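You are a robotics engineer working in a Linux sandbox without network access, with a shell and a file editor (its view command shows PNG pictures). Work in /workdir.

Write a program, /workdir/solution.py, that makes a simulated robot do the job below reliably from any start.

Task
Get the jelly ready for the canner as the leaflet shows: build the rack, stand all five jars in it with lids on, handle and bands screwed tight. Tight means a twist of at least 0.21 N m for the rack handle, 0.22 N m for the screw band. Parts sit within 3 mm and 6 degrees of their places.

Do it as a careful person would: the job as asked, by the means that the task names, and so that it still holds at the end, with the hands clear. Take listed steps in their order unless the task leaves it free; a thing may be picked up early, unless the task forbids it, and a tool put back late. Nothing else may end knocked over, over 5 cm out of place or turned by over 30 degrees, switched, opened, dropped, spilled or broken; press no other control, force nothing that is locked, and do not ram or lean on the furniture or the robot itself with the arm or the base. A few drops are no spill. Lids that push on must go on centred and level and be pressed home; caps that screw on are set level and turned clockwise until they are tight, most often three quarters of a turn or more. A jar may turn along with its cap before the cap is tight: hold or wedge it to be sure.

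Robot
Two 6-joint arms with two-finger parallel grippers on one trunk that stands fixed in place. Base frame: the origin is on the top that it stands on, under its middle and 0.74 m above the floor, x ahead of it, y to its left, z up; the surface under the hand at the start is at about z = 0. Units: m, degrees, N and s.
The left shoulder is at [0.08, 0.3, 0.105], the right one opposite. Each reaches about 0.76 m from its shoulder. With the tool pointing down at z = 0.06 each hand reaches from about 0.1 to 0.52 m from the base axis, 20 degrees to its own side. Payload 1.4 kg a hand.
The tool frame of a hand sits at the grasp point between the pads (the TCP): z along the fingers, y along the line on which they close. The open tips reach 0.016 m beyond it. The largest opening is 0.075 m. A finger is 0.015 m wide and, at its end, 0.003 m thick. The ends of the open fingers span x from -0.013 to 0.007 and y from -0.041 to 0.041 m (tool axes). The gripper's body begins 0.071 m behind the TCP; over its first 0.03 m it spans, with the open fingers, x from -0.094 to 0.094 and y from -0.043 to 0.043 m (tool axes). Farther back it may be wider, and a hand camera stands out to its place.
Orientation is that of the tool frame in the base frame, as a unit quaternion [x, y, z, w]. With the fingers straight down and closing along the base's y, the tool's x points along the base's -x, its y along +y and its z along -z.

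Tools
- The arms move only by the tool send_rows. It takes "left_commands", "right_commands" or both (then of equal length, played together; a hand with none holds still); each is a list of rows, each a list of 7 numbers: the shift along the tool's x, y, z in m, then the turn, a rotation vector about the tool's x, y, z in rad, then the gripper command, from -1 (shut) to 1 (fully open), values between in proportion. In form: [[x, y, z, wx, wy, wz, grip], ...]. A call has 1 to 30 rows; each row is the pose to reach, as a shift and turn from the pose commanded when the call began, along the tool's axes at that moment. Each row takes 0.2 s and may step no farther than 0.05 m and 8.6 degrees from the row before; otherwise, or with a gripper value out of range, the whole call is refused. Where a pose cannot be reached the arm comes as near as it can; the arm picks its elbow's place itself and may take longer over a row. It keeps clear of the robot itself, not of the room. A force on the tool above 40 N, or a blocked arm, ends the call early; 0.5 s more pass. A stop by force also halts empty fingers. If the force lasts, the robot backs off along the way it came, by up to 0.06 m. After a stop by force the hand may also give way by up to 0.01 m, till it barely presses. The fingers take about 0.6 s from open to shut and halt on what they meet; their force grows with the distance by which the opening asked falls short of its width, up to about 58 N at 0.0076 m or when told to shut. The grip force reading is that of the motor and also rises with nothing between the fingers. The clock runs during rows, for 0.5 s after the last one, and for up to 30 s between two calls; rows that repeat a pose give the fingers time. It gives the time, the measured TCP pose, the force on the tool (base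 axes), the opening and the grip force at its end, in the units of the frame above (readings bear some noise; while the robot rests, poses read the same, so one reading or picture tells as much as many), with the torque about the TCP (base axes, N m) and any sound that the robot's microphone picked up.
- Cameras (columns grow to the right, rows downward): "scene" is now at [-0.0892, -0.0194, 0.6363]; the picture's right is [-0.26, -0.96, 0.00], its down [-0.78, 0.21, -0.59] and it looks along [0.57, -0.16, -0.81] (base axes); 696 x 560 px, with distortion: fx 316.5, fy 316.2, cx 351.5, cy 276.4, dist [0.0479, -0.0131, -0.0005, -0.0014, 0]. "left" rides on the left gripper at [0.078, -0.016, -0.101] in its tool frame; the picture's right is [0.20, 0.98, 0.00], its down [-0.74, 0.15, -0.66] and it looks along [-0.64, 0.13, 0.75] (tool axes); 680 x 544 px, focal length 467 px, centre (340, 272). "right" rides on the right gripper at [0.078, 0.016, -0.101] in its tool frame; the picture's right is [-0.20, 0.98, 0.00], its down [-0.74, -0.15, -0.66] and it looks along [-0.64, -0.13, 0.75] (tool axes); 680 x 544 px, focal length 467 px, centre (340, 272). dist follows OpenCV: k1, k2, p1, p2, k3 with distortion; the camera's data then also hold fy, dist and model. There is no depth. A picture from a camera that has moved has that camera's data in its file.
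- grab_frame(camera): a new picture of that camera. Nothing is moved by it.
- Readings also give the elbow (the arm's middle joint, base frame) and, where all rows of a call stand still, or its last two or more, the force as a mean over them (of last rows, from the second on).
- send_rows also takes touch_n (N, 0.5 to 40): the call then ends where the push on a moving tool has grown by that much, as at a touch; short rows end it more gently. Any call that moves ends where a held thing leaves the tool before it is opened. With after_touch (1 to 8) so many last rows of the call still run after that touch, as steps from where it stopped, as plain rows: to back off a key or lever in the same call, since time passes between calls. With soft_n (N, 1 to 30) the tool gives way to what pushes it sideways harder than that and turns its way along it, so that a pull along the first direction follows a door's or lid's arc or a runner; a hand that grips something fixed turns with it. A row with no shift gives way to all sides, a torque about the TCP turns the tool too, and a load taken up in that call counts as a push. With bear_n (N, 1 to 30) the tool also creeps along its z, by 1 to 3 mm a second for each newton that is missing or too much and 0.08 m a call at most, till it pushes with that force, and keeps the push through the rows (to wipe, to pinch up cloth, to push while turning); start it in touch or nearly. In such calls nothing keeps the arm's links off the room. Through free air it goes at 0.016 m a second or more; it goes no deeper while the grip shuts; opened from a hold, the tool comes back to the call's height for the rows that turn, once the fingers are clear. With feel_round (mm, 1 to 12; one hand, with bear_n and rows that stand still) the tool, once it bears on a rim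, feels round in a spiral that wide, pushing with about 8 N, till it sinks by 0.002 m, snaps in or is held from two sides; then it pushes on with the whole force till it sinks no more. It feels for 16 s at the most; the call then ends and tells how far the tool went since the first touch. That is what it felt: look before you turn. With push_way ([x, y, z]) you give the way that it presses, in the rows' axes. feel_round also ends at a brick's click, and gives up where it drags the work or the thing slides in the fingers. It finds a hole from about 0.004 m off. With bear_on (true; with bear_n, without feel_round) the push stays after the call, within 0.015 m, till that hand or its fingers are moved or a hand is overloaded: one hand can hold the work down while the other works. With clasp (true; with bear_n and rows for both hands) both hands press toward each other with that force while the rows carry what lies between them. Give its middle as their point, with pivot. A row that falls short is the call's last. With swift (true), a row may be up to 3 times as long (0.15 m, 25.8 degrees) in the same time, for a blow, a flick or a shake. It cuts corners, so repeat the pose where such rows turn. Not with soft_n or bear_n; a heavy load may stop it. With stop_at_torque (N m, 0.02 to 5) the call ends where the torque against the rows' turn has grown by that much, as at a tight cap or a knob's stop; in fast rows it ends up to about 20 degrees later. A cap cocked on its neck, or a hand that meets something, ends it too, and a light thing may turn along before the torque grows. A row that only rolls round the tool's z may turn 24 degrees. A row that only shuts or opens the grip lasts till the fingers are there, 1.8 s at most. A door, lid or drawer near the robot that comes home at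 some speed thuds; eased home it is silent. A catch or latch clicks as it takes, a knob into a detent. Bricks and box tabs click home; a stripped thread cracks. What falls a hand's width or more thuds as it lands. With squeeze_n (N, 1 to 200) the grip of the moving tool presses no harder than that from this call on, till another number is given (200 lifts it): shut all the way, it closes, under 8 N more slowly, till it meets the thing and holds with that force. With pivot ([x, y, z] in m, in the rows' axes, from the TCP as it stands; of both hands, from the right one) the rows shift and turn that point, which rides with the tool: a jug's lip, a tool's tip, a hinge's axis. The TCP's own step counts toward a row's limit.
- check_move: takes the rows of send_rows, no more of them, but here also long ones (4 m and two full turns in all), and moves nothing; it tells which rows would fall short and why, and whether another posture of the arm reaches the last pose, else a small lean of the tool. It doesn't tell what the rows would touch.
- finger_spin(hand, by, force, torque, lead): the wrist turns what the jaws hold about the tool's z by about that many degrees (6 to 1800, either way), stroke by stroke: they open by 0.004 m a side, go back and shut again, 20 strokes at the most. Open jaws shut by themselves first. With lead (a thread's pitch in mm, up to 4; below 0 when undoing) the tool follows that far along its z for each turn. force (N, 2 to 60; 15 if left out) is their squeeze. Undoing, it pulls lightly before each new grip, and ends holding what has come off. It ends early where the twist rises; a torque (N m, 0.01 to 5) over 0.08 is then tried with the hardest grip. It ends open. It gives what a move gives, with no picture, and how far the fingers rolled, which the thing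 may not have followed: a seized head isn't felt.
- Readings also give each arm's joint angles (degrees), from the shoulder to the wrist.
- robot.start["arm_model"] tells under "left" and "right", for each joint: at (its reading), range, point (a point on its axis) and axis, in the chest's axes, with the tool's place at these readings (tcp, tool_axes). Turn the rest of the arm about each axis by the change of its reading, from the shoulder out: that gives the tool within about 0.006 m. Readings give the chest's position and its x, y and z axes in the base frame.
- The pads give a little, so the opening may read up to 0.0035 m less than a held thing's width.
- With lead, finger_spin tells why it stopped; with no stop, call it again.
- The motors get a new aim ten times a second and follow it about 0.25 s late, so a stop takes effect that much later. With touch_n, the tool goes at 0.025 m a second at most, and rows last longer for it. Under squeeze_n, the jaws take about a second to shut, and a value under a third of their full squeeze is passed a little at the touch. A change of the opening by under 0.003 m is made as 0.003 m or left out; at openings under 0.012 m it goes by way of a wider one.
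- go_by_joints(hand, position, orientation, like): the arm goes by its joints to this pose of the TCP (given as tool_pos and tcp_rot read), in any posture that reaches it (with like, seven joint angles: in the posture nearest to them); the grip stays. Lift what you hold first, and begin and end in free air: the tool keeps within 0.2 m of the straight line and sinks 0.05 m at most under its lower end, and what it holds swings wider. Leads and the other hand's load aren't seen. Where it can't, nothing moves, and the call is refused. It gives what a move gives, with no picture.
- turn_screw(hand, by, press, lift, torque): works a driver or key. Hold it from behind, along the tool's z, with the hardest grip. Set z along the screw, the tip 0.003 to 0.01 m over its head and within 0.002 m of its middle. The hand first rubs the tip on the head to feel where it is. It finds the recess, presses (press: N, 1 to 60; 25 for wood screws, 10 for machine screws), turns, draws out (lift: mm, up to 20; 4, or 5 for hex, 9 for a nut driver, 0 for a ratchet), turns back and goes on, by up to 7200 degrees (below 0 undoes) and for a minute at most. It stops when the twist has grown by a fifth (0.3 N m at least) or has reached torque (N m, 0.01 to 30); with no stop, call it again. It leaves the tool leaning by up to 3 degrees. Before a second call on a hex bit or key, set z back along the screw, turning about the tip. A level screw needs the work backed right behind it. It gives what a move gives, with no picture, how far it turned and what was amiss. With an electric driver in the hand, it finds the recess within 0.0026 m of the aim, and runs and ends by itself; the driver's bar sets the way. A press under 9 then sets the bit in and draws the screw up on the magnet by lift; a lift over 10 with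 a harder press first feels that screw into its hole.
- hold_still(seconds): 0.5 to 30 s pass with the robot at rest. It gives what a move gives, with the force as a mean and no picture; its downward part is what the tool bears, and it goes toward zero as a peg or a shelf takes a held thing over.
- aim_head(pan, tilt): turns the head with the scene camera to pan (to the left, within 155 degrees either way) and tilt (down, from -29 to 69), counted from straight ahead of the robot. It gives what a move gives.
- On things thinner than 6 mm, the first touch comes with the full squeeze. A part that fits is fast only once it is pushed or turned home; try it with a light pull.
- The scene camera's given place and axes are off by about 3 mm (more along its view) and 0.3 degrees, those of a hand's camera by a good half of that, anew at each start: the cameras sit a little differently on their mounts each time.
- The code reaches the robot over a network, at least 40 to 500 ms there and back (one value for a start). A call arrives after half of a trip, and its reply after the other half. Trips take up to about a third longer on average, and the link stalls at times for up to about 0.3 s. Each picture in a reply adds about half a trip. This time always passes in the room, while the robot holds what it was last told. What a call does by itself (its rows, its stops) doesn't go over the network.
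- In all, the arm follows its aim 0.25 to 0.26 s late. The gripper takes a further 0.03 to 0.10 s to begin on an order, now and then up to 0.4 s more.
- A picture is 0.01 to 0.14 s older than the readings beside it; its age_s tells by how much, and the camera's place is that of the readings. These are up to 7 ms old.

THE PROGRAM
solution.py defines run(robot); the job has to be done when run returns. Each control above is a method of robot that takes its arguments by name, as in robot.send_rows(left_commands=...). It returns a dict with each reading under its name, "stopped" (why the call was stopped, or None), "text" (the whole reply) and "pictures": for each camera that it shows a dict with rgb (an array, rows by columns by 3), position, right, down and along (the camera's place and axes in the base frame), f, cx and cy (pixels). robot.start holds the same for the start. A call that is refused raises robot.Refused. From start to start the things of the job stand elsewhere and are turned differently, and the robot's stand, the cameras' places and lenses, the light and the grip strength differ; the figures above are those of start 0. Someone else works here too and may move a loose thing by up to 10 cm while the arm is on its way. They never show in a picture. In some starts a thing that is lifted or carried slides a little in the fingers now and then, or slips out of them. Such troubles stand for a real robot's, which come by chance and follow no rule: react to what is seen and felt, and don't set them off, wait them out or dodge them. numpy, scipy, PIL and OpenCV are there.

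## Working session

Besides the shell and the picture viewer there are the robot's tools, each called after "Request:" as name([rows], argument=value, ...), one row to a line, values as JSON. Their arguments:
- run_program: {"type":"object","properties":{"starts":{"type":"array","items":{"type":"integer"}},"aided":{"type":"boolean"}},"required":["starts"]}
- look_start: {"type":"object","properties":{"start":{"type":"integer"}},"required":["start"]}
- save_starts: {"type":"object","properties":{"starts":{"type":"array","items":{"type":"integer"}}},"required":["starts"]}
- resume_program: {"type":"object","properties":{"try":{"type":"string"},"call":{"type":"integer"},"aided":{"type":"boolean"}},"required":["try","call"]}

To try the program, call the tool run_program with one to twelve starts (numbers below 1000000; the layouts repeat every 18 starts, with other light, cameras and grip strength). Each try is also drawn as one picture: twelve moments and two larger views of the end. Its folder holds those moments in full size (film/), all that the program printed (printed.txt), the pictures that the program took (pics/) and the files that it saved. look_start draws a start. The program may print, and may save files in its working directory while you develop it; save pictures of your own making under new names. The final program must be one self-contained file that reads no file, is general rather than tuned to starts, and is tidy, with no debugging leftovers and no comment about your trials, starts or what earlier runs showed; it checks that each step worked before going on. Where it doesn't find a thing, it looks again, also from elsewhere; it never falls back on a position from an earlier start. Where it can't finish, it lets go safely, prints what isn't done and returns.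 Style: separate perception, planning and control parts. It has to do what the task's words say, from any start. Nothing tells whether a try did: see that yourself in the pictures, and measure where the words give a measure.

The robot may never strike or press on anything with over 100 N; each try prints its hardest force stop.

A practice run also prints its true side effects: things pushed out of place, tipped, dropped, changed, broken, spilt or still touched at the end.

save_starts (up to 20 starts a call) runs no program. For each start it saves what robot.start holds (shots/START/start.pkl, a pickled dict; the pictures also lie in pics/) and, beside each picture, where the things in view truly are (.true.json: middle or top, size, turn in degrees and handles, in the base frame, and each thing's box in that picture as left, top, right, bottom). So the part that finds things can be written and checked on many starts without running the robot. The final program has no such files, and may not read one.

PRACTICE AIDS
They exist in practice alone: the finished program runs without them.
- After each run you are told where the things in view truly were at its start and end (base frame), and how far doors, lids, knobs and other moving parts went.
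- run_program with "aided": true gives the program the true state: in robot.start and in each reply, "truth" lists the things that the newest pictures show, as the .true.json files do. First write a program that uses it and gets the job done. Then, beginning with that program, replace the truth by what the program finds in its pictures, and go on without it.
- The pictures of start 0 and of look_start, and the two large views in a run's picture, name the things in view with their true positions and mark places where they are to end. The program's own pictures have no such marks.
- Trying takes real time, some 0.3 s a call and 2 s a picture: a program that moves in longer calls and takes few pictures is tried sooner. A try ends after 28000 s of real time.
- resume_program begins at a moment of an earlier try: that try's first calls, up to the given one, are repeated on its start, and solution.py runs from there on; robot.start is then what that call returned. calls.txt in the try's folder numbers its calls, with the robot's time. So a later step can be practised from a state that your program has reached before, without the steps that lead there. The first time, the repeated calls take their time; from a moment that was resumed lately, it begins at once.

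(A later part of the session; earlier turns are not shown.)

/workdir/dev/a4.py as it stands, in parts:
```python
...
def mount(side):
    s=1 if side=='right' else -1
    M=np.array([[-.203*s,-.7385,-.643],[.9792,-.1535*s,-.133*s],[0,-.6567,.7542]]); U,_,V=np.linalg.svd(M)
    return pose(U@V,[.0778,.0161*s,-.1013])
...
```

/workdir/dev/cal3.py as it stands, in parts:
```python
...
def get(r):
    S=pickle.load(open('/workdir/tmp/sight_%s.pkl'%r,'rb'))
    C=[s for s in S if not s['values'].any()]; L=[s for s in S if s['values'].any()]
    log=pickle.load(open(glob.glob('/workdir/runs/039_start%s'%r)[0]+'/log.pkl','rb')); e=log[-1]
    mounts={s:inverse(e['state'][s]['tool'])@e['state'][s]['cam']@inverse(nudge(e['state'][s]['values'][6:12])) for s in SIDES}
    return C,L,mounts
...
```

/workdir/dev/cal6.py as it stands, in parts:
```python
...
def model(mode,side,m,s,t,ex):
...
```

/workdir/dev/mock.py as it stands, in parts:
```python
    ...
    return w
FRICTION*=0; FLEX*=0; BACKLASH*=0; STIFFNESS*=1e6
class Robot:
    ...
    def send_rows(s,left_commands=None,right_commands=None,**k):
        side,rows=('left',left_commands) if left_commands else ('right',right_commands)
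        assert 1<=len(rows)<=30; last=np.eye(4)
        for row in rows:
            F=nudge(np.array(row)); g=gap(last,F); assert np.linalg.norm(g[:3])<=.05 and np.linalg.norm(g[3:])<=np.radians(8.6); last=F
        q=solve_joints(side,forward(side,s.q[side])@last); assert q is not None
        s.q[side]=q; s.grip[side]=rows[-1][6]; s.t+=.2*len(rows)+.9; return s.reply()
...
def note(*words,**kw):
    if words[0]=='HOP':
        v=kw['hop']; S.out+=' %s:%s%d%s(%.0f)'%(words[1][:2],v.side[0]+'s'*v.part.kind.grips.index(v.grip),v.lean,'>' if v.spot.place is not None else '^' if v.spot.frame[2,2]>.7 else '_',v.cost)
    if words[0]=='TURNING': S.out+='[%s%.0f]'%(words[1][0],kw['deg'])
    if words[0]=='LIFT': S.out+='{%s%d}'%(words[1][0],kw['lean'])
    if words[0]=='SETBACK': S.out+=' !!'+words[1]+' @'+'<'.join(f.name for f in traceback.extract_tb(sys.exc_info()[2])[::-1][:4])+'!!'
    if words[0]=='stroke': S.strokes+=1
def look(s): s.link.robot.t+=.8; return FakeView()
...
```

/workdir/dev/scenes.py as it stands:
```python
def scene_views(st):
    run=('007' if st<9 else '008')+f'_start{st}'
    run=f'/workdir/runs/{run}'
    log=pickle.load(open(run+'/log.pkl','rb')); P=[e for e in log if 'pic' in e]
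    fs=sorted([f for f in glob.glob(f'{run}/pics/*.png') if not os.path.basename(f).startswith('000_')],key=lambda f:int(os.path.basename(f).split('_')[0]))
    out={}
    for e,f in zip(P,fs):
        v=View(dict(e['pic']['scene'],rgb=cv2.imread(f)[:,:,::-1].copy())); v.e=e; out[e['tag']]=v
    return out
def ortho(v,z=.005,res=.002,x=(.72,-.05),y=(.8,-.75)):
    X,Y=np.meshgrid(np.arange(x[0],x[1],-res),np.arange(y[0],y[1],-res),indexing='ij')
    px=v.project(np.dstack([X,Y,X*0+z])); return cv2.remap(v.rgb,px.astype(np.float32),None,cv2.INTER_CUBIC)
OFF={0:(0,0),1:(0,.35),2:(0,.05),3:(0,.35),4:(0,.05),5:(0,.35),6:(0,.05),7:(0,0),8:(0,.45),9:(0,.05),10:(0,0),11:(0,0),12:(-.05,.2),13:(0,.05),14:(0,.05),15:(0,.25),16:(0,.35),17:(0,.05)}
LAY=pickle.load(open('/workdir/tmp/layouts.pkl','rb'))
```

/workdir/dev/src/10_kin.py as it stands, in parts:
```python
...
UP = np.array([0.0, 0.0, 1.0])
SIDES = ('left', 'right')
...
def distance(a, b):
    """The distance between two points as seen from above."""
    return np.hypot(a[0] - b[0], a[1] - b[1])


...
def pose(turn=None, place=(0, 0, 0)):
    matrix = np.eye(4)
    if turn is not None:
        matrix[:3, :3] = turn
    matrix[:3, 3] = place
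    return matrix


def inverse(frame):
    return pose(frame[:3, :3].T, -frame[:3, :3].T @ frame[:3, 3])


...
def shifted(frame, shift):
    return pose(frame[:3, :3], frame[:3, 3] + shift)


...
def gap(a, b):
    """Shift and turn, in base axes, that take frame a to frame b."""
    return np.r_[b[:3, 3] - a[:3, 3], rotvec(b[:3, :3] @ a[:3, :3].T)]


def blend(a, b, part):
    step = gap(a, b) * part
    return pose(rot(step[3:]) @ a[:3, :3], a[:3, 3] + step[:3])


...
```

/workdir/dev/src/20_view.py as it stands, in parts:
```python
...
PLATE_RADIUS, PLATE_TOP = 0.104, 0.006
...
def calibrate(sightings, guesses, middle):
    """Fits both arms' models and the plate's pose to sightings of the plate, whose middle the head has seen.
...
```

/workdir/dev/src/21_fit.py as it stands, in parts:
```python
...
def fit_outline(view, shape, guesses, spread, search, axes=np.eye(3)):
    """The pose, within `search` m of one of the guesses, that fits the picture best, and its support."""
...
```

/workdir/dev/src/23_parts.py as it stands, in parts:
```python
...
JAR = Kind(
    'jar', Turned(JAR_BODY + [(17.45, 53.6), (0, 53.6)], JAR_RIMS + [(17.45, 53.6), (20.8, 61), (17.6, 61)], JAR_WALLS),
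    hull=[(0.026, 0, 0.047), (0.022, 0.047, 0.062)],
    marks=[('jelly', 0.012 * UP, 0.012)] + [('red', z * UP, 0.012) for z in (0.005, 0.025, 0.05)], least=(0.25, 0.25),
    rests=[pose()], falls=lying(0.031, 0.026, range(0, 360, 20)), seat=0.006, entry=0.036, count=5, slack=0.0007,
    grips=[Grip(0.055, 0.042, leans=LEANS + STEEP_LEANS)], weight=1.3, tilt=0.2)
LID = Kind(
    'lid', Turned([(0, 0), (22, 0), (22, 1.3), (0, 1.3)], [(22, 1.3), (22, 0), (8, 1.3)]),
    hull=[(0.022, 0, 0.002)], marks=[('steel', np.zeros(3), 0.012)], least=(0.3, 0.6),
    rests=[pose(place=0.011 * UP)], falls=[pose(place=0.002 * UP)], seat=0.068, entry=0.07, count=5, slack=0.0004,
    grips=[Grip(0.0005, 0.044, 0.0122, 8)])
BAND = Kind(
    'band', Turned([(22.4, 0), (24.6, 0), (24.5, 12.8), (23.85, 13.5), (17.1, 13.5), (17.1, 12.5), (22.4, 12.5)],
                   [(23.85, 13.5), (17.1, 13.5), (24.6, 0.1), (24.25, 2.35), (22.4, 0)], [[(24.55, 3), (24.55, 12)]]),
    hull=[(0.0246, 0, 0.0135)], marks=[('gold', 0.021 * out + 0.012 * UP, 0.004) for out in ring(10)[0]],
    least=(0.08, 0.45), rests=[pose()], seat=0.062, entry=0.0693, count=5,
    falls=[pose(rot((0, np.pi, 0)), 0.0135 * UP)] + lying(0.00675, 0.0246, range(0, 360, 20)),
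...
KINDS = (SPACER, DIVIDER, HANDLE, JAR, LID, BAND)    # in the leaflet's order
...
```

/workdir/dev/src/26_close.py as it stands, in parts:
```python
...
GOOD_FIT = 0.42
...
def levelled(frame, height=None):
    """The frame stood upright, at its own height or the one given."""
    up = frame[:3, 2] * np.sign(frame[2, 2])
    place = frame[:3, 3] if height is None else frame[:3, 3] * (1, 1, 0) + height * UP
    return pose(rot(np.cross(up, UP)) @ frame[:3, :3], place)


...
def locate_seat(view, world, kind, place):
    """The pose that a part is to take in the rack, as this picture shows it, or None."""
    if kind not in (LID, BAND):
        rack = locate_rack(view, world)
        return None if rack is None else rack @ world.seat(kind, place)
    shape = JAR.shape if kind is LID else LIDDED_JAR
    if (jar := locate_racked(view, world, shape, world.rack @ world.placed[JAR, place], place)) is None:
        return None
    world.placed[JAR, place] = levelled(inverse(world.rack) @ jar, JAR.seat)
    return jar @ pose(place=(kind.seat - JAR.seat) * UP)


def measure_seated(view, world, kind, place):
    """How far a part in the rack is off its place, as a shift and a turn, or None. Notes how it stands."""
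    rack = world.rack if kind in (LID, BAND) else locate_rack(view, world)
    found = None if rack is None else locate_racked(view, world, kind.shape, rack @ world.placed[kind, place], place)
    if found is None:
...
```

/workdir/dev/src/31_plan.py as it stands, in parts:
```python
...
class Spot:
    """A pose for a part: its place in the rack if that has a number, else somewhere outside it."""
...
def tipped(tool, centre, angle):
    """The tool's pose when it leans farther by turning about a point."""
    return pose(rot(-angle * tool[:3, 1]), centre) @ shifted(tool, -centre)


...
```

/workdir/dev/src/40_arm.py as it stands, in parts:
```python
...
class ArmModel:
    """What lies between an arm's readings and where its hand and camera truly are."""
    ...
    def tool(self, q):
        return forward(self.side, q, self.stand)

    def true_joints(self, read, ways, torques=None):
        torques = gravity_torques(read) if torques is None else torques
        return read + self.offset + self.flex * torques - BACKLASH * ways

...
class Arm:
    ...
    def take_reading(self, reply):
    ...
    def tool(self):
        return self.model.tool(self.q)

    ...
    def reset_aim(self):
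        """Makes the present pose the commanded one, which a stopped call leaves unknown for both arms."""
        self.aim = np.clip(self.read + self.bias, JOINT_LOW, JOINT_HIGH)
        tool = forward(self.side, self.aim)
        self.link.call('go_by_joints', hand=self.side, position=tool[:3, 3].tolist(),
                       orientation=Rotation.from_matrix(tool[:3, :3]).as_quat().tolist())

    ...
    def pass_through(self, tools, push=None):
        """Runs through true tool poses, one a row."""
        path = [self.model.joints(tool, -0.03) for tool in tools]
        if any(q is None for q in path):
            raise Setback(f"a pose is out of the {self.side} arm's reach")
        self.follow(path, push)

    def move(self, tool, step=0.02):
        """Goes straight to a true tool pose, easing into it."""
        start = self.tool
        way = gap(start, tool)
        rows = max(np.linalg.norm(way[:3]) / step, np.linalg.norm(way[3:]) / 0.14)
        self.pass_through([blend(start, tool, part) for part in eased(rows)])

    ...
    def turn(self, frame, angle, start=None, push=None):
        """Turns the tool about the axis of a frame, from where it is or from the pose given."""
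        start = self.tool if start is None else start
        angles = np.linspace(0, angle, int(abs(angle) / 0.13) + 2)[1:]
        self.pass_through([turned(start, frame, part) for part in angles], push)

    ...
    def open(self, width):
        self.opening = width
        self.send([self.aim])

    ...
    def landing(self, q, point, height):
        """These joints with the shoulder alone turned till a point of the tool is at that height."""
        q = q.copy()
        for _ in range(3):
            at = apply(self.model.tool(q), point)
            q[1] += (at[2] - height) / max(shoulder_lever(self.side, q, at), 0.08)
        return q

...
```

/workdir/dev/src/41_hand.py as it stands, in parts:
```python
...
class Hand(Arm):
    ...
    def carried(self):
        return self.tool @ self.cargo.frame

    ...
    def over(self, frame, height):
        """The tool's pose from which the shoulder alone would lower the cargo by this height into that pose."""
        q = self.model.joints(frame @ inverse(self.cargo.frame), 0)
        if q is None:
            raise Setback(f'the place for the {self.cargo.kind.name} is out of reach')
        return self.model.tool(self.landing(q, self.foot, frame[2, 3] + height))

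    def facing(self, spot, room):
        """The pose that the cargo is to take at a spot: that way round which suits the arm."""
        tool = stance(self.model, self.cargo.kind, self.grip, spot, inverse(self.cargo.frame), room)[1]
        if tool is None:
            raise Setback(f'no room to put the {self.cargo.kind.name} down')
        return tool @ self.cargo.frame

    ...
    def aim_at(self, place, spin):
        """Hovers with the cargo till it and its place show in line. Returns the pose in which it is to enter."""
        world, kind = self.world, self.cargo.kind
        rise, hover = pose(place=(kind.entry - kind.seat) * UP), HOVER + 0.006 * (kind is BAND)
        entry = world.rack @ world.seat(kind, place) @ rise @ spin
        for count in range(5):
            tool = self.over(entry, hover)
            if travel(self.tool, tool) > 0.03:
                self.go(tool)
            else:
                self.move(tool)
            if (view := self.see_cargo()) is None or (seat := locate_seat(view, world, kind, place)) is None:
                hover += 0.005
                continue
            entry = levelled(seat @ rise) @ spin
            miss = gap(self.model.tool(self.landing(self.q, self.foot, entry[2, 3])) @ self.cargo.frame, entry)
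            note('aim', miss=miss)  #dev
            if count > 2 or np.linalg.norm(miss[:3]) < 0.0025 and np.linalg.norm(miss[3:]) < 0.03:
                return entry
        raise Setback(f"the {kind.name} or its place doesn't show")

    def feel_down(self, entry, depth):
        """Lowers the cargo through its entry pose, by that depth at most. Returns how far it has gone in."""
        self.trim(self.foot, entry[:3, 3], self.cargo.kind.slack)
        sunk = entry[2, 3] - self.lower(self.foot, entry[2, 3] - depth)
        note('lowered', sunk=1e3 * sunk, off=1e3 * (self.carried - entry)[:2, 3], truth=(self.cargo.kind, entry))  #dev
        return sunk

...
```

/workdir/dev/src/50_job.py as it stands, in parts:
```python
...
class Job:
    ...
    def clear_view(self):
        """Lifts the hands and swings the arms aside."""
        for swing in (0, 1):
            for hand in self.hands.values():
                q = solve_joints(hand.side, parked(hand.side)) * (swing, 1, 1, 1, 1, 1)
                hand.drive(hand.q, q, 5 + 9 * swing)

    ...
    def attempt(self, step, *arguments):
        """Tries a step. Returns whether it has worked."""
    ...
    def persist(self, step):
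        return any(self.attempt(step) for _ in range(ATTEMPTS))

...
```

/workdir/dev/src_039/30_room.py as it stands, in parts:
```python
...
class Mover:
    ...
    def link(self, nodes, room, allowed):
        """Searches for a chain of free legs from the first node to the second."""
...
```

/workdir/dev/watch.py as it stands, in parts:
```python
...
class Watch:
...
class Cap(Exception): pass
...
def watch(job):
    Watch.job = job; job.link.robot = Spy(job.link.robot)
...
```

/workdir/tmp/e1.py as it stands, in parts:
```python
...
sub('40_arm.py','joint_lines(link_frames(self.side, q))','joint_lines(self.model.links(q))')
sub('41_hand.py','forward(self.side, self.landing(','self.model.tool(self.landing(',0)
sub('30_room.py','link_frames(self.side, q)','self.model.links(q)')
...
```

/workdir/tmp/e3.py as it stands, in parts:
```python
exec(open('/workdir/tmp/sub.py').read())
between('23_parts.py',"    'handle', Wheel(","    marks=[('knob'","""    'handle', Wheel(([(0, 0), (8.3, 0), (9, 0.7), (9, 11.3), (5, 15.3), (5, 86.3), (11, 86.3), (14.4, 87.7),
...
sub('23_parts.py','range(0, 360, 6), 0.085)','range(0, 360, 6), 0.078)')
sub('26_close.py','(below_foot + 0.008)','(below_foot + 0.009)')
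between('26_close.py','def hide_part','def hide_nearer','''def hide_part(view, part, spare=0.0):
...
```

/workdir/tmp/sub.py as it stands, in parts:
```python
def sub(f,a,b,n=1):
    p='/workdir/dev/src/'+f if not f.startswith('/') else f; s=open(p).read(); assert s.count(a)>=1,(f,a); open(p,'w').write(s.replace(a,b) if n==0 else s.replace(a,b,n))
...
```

View /workdir/tmp/o.png

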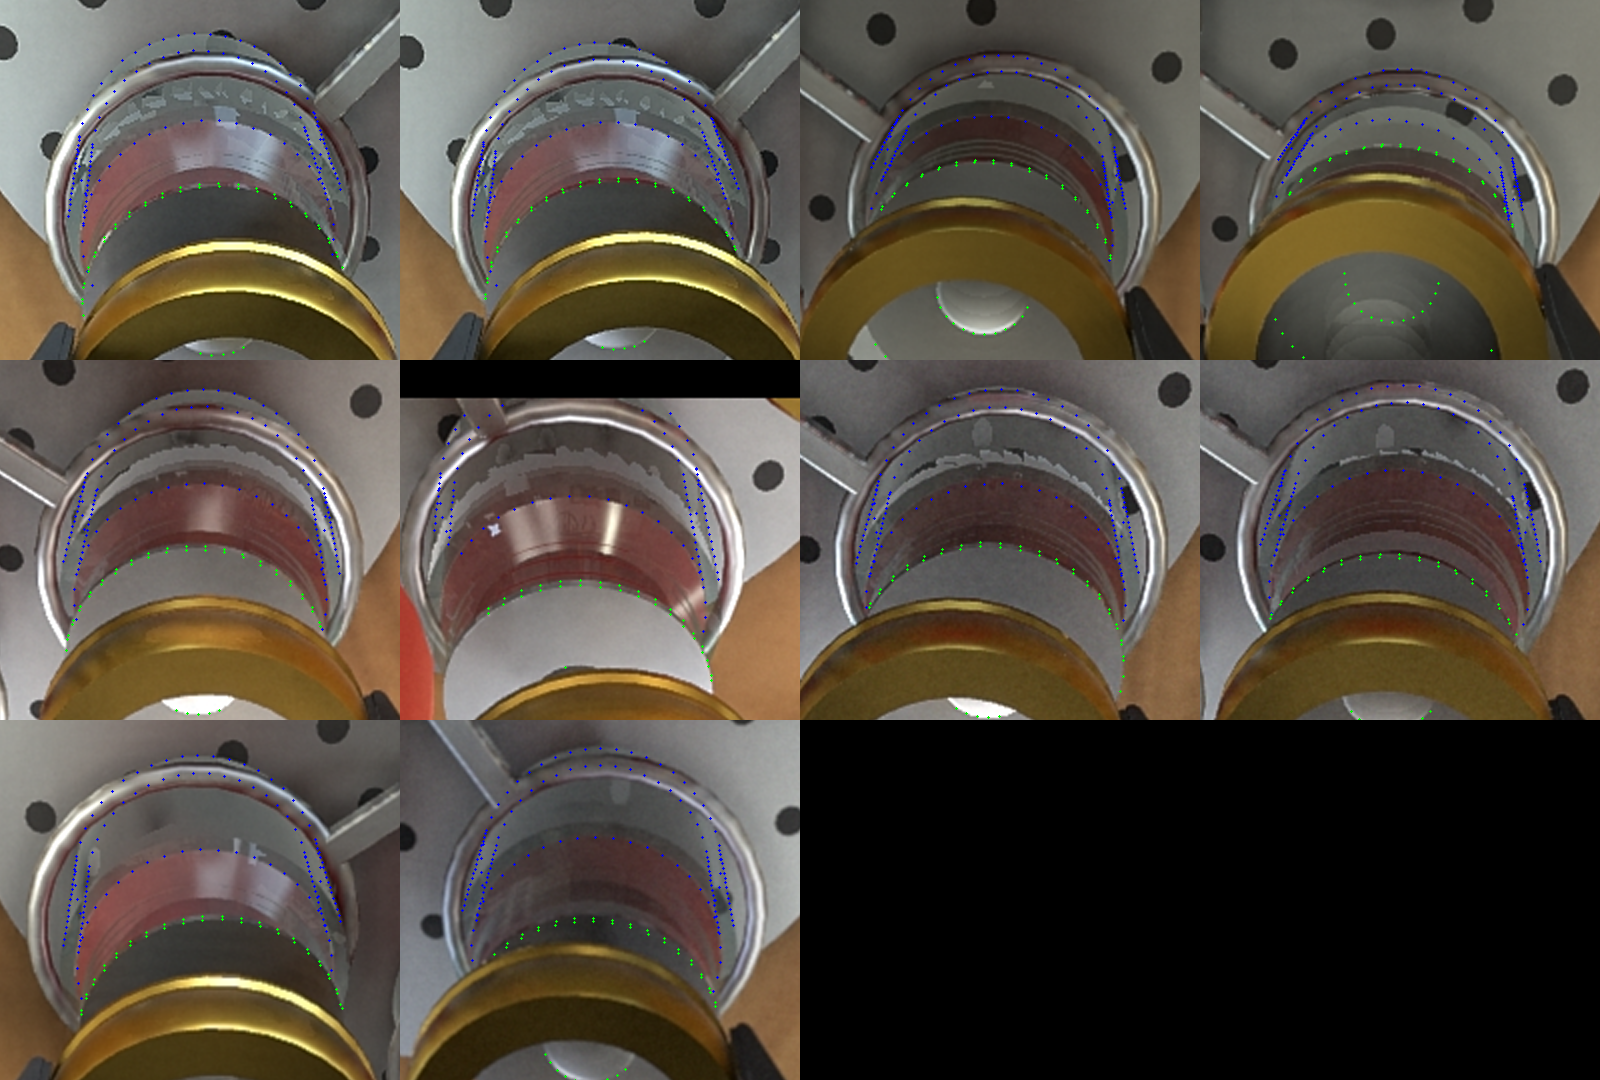

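```bash
cd /workdir; cat > tmp/e4.py <<'EOF'
exec(open('/workdir/tmp/sub.py').read())
sub('26_close.py','''    world.placed[JAR, place] = levelled(inverse(world.rack) @ jar, JAR.seat)
    return jar @ pose(place=(kind.seat - JAR.seat) * UP)
''','''    world.placed[JAR, place] = levelled(inverse(world.rack) @ jar, JAR.seat)
    if kind is LID:
        return jar @ pose(place=(LID.seat - JAR.seat) * UP)
    guess = jar @ pose(place=(LID.seat - JAR.seat) * UP)
    lid, fit = fit_outline(view, LID.shape, [guess], (0.002, 0.002, 0.001, 0.03, 0.03, 0.001), 0.007)
    note('lid', fit=fit, moved=gap(guess, lid), truth=(LID, lid), truth2=(JAR, jar))  #dev
    return shifted(lid if fit > GOOD_FIT else guess, (BAND.seat - LID.seat) * UP)
''')
sub('41_hand.py','HOVER + 0.006 * (kind is BAND)','HOVER + 0.012 * (kind is BAND)')
EOF
python3 tmp/e4.py; cat > dev/x2.py <<'EOF'

def true_near(name, c):
    return min([t for t in Watch.truth if name in t['name']], key=lambda t: distance(t['centre'], c), default=None)

def run(robot):
    job = Job(robot); watch(job); world = job.world
    try:
        job.clear_view(); job.persist(job.find_table); job.persist(job.calibrate)
        place = int(world.rack[0, 3] * 1e4) % 5
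        real = world.open_places
        world.open_places = lambda kind: [p for p in real(kind) if kind is not JAR or p == place]
        world.missing = lambda kind: not any(p.kind is kind for p in world.loose)
        def trials(hand, place, room):
            seat = world.rack @ world.seat(BAND, place)
            frame = hand.facing(Spot(seat, place), room)
            level = frame @ inverse(hand.cargo.frame); away = np.cross(level[:3, 1], UP)
            S = [(10, 1.0), (0, 0), (15, 1.2), (6, .7)]; k0 = int(world.rack[1, 3] * 1e4) % 4; bad = 0
            for k in range(19):
                tilt, e = S[(k + k0) % 4] if k < 16 else (0, 0) if k % 2 == 0 else (10, 1.0)
                spin = inverse(seat) @ shifted(tipped(level, frame[:3, 3], np.radians(tilt)) @ hand.cargo.frame, -e / 1e3 * away)
                entry = hand.aim_at(place, spin); c = entry[:3, 3]
                lid, jar = true_near('flat', c), true_near('jelly', c)
                if jar and jar['foot_top_z'][0] > 0.012 or lid is None or lid['foot_top_z'][0] < .05 or lid['tilt'] > 2 and (bad := bad + 1) > 3:
                    note('END', str(jar), str(lid)); return
                s1 = s2 = 0
                if k >= 16 and not tilt:
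                    hand.move(hand.over(entry, 0.002), 0.006)
                    r = job.link.robot.send_rows(**{hand.side + '_commands': [[0, 0, 0, 0, 0, 0, -1]] * 3}, bear_n=6, feel_round=3, push_way=(-hand.tool[2, :3]).tolist())
                    for arm in job.link.arms: arm.take_reading(r)
                    note('FEEL', r['text'][:420].replace('\n', ' '))
                    for arm in job.link.arms: arm.reset_aim()
                    s2 = entry[2, 3] - hand.carried[2, 3]; tilt = -1
                else:
                    deep = 0.0045 if k < 16 else 0.009
                    s1 = s2 = hand.feel_down(entry, max(0.0045, min(0.0224 * np.radians(tilt) + 0.0015, 0.006)))
                    if tilt and s1 > -0.0015:
                        start, now = hand.tool, hand.carried
                        end = levelled(now, entry[2, 3] - deep) @ inverse(hand.cargo.frame)
                        hand.pass_through([blend(start, end, part) for part in np.linspace(0, 1, 7)[1:]])
                        s2 = entry[2, 3] - hand.carried[2, 3]
                hand.look(); band, l2 = true_near('band', c), true_near('flat', c)
                note('TRIAL', k=k, tilt=tilt, s1=1e3 * s1, s2=1e3 * s2, lid0=lid['tilt'], off=1e3 * (hand.carried - entry)[:2, 3], band=band and (round(1e3 * band['foot_top_z'][0]), band['tilt']), truth=(LID, entry), truth2=(JAR, entry))
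                if s2 > 0.0058:
                    hand.turn(levelled(hand.carried), 0.7, push=0.5 * UP)
                hand.move(hand.model.tool(hand.landing(hand.q, hand.foot, entry[2, 3] + 0.014)), 0.006)
            hand.look(); note('END', str(true_near('jelly', c)))
        put_in = Hand.put_in
        def patched(hand, place, room):
            if hand.cargo.kind is not BAND: return put_in(hand, place, room)
            trials(hand, place, room); raise Cap()
        Hand.put_in = patched
        for kind in KINDS:
            for _ in range(4):
                if job.attempt(job.install, kind): break
                job.persist(job.recover)
            else: raise Cap()
    except Cap: pass
    finally:
        pickle.dump(Watch.log, open('log.pkl', 'wb')); print('t=%.0f real=%.0f' % (Watch.t, time.time() - Watch.t0))
EOF
dev/build.sh x2.py; sed -i 's/^FRICTION\*=0;/STAND_TILT*=0; FRICTION*=0;/' dev/mock.py; timeout 200 python3 dev/mock.py 0 0
```

```text
Traceback (most recent call last):
  File "/workdir/dev/mock.py", line 109, in <module>
    for st in map(int,sys.argv[2:]): mock(st,float(sys.argv[1]))
                                     ~~~~^^^^^^^^^^^^^^^^^^^^^^^
  File "/workdir/dev/mock.py", line 101, in mock
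    robot=Robot(); job=Job(robot); World.update=real_update; w=build(st); World.update=update; job.world.__dict__.update(w.__dict__); S.job=job; S.st=st; S.nr=0; S.len=S.legs=S.n=S.cpu=S.worst=0
                                                               ~~~~~^^^^
  File "/workdir/dev/mock.py", line 5, in build
    w,d,v=surveyed(st); w.rack=pose(rot(UP*np.radians([t for t in LAY[st] if 'plate' in t['name']][0]['yaw']+90)),w.rack[:3,3]*(1,1,0))
          ~~~~~~~~^^^^
  File "<string>", line 10, in surveyed
  File "<string>", line 855, in hide_robot
AttributeError: 'types.SimpleNamespace' object has no attribute 'model'
```

```bash
cd /workdir; cat dev/sv1.py | head -14
```

```text
exec(open('/workdir/dev/lib.py').read()); exec(open('/workdir/dev/scenes.py').read())
import time, types
NM={'divider':'divider','handle':'handle','jar':'jelly','lid':'lid','band':'band','spacer':'spacer'}
def fake_arms(deg): 
    out=[]
    for s,sg in (('left',1),('right',-1)):
        q=np.radians([sg*deg,10,-15,-15,0,0]); out.append(types.SimpleNamespace(side=s,q=q,tool=forward(s,q)))
    return out
def surveyed(st,tag='park'):
    v=scene_views(st)[tag]; hide_robot(v,fake_arms({'up':0,'right2':63}.get(tag,114.6))); w=World()
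    if not w.find_furniture(v): return None,None,v
    return w,w.update(v),v
if __name__=='__main__':
  ims=[]
```

```bash
cd /workdir; sed -i 's/side=s,q=q,tool=forward(s,q))/side=s,q=q,tool=forward(s,q),model=ArmModel(s,camera_mount(s),q))/' dev/sv1.py; timeout 300 python3 dev/mock.py 0 0; cat > tmp/a.py <<'EOF'
exec(open('/workdir/dev/cal3.py').read().split("if __name__")[0])
q0=np.radians([0,25,-14.5,-10.3,0,0])
for r in ('039_start19','039_start28'):
    C,L,mounts=get(r.split('start')[1]); middle=C[0]['rack'][:3,3]; true=np.array(C[-1]['truth'][0][0])
    M,plate,err=calibrate(C,{s:ArmModel(s,mounts[s],q0) for s in SIDES},middle)
    E=np.array([np.r_[(F[:2,3]-s['truth'][0][0][:2])*1e3,1e3*(F[2,3]-PLATE_TOP)] for s in L if s['truth'] for m in [M[s['side']]] for F in [m.tool(m.true_joints(s['read'],s['ways']))@m.mount@s['plate']]])
    print(r,err.max(),E.mean(0),E.std(0))
EOF
ls tmp/sight_*; python3 tmp/a.py
```

```text
0  sp:r10>(1) di:r0>(1) ha:rs-60^(10) ha:r10>(0)[r170] ja:l40>(2) ja:r40>(2) ja:r40>(2) ja:r40>(5) ja:l10^(3) ja:r0>(0) li:r0>(0) li:r10>(0) li:l30>(1) li:r30>(1) li:r30>(1) ba:r0>(0) | sim 787 cpu 28 routes 58 legs 83 worst 4 len 27.0 cpu 7
tmp/sight_18.pkl
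tmp/sight_19.pkl
tmp/sight_21.pkl
tmp/sight_27.pkl
tmp/sight_28.pkl
tmp/sight_32.pkl
tmp/sight_35.pkl
tmp/sight_48.pkl
039_start19 0.0012422743429603706 [1.736 2.278 0.191] [0.68  0.699 0.509]
039_start28 0.0009308023192320847 [-2.371  0.246 -0.029] [0.374 0.773 0.39 ]Traceback (most recent call last):
  File "/workdir/dev/mock.py", line 105, in mock
    try: job.attempt(job.work); job.finish()
         ~~~~~~~~~~~^^^^^^^^^^
  File "<string>", line 2522, in attempt
  File "<string>", line 2548, in work
  File "<string>", line 2522, in attempt
  File "<string>", line 2380, in install
  File "<string>", line 2183, in put_in
  File "<string>", line 2118, in aim_at
  File "<string>", line 1211, in locate_seat
  File "<string>", line 558, in fit_outline
  File "<string>", line 476, in trace
AttributeError: 'FakeView' object has no attribute 'project'
```

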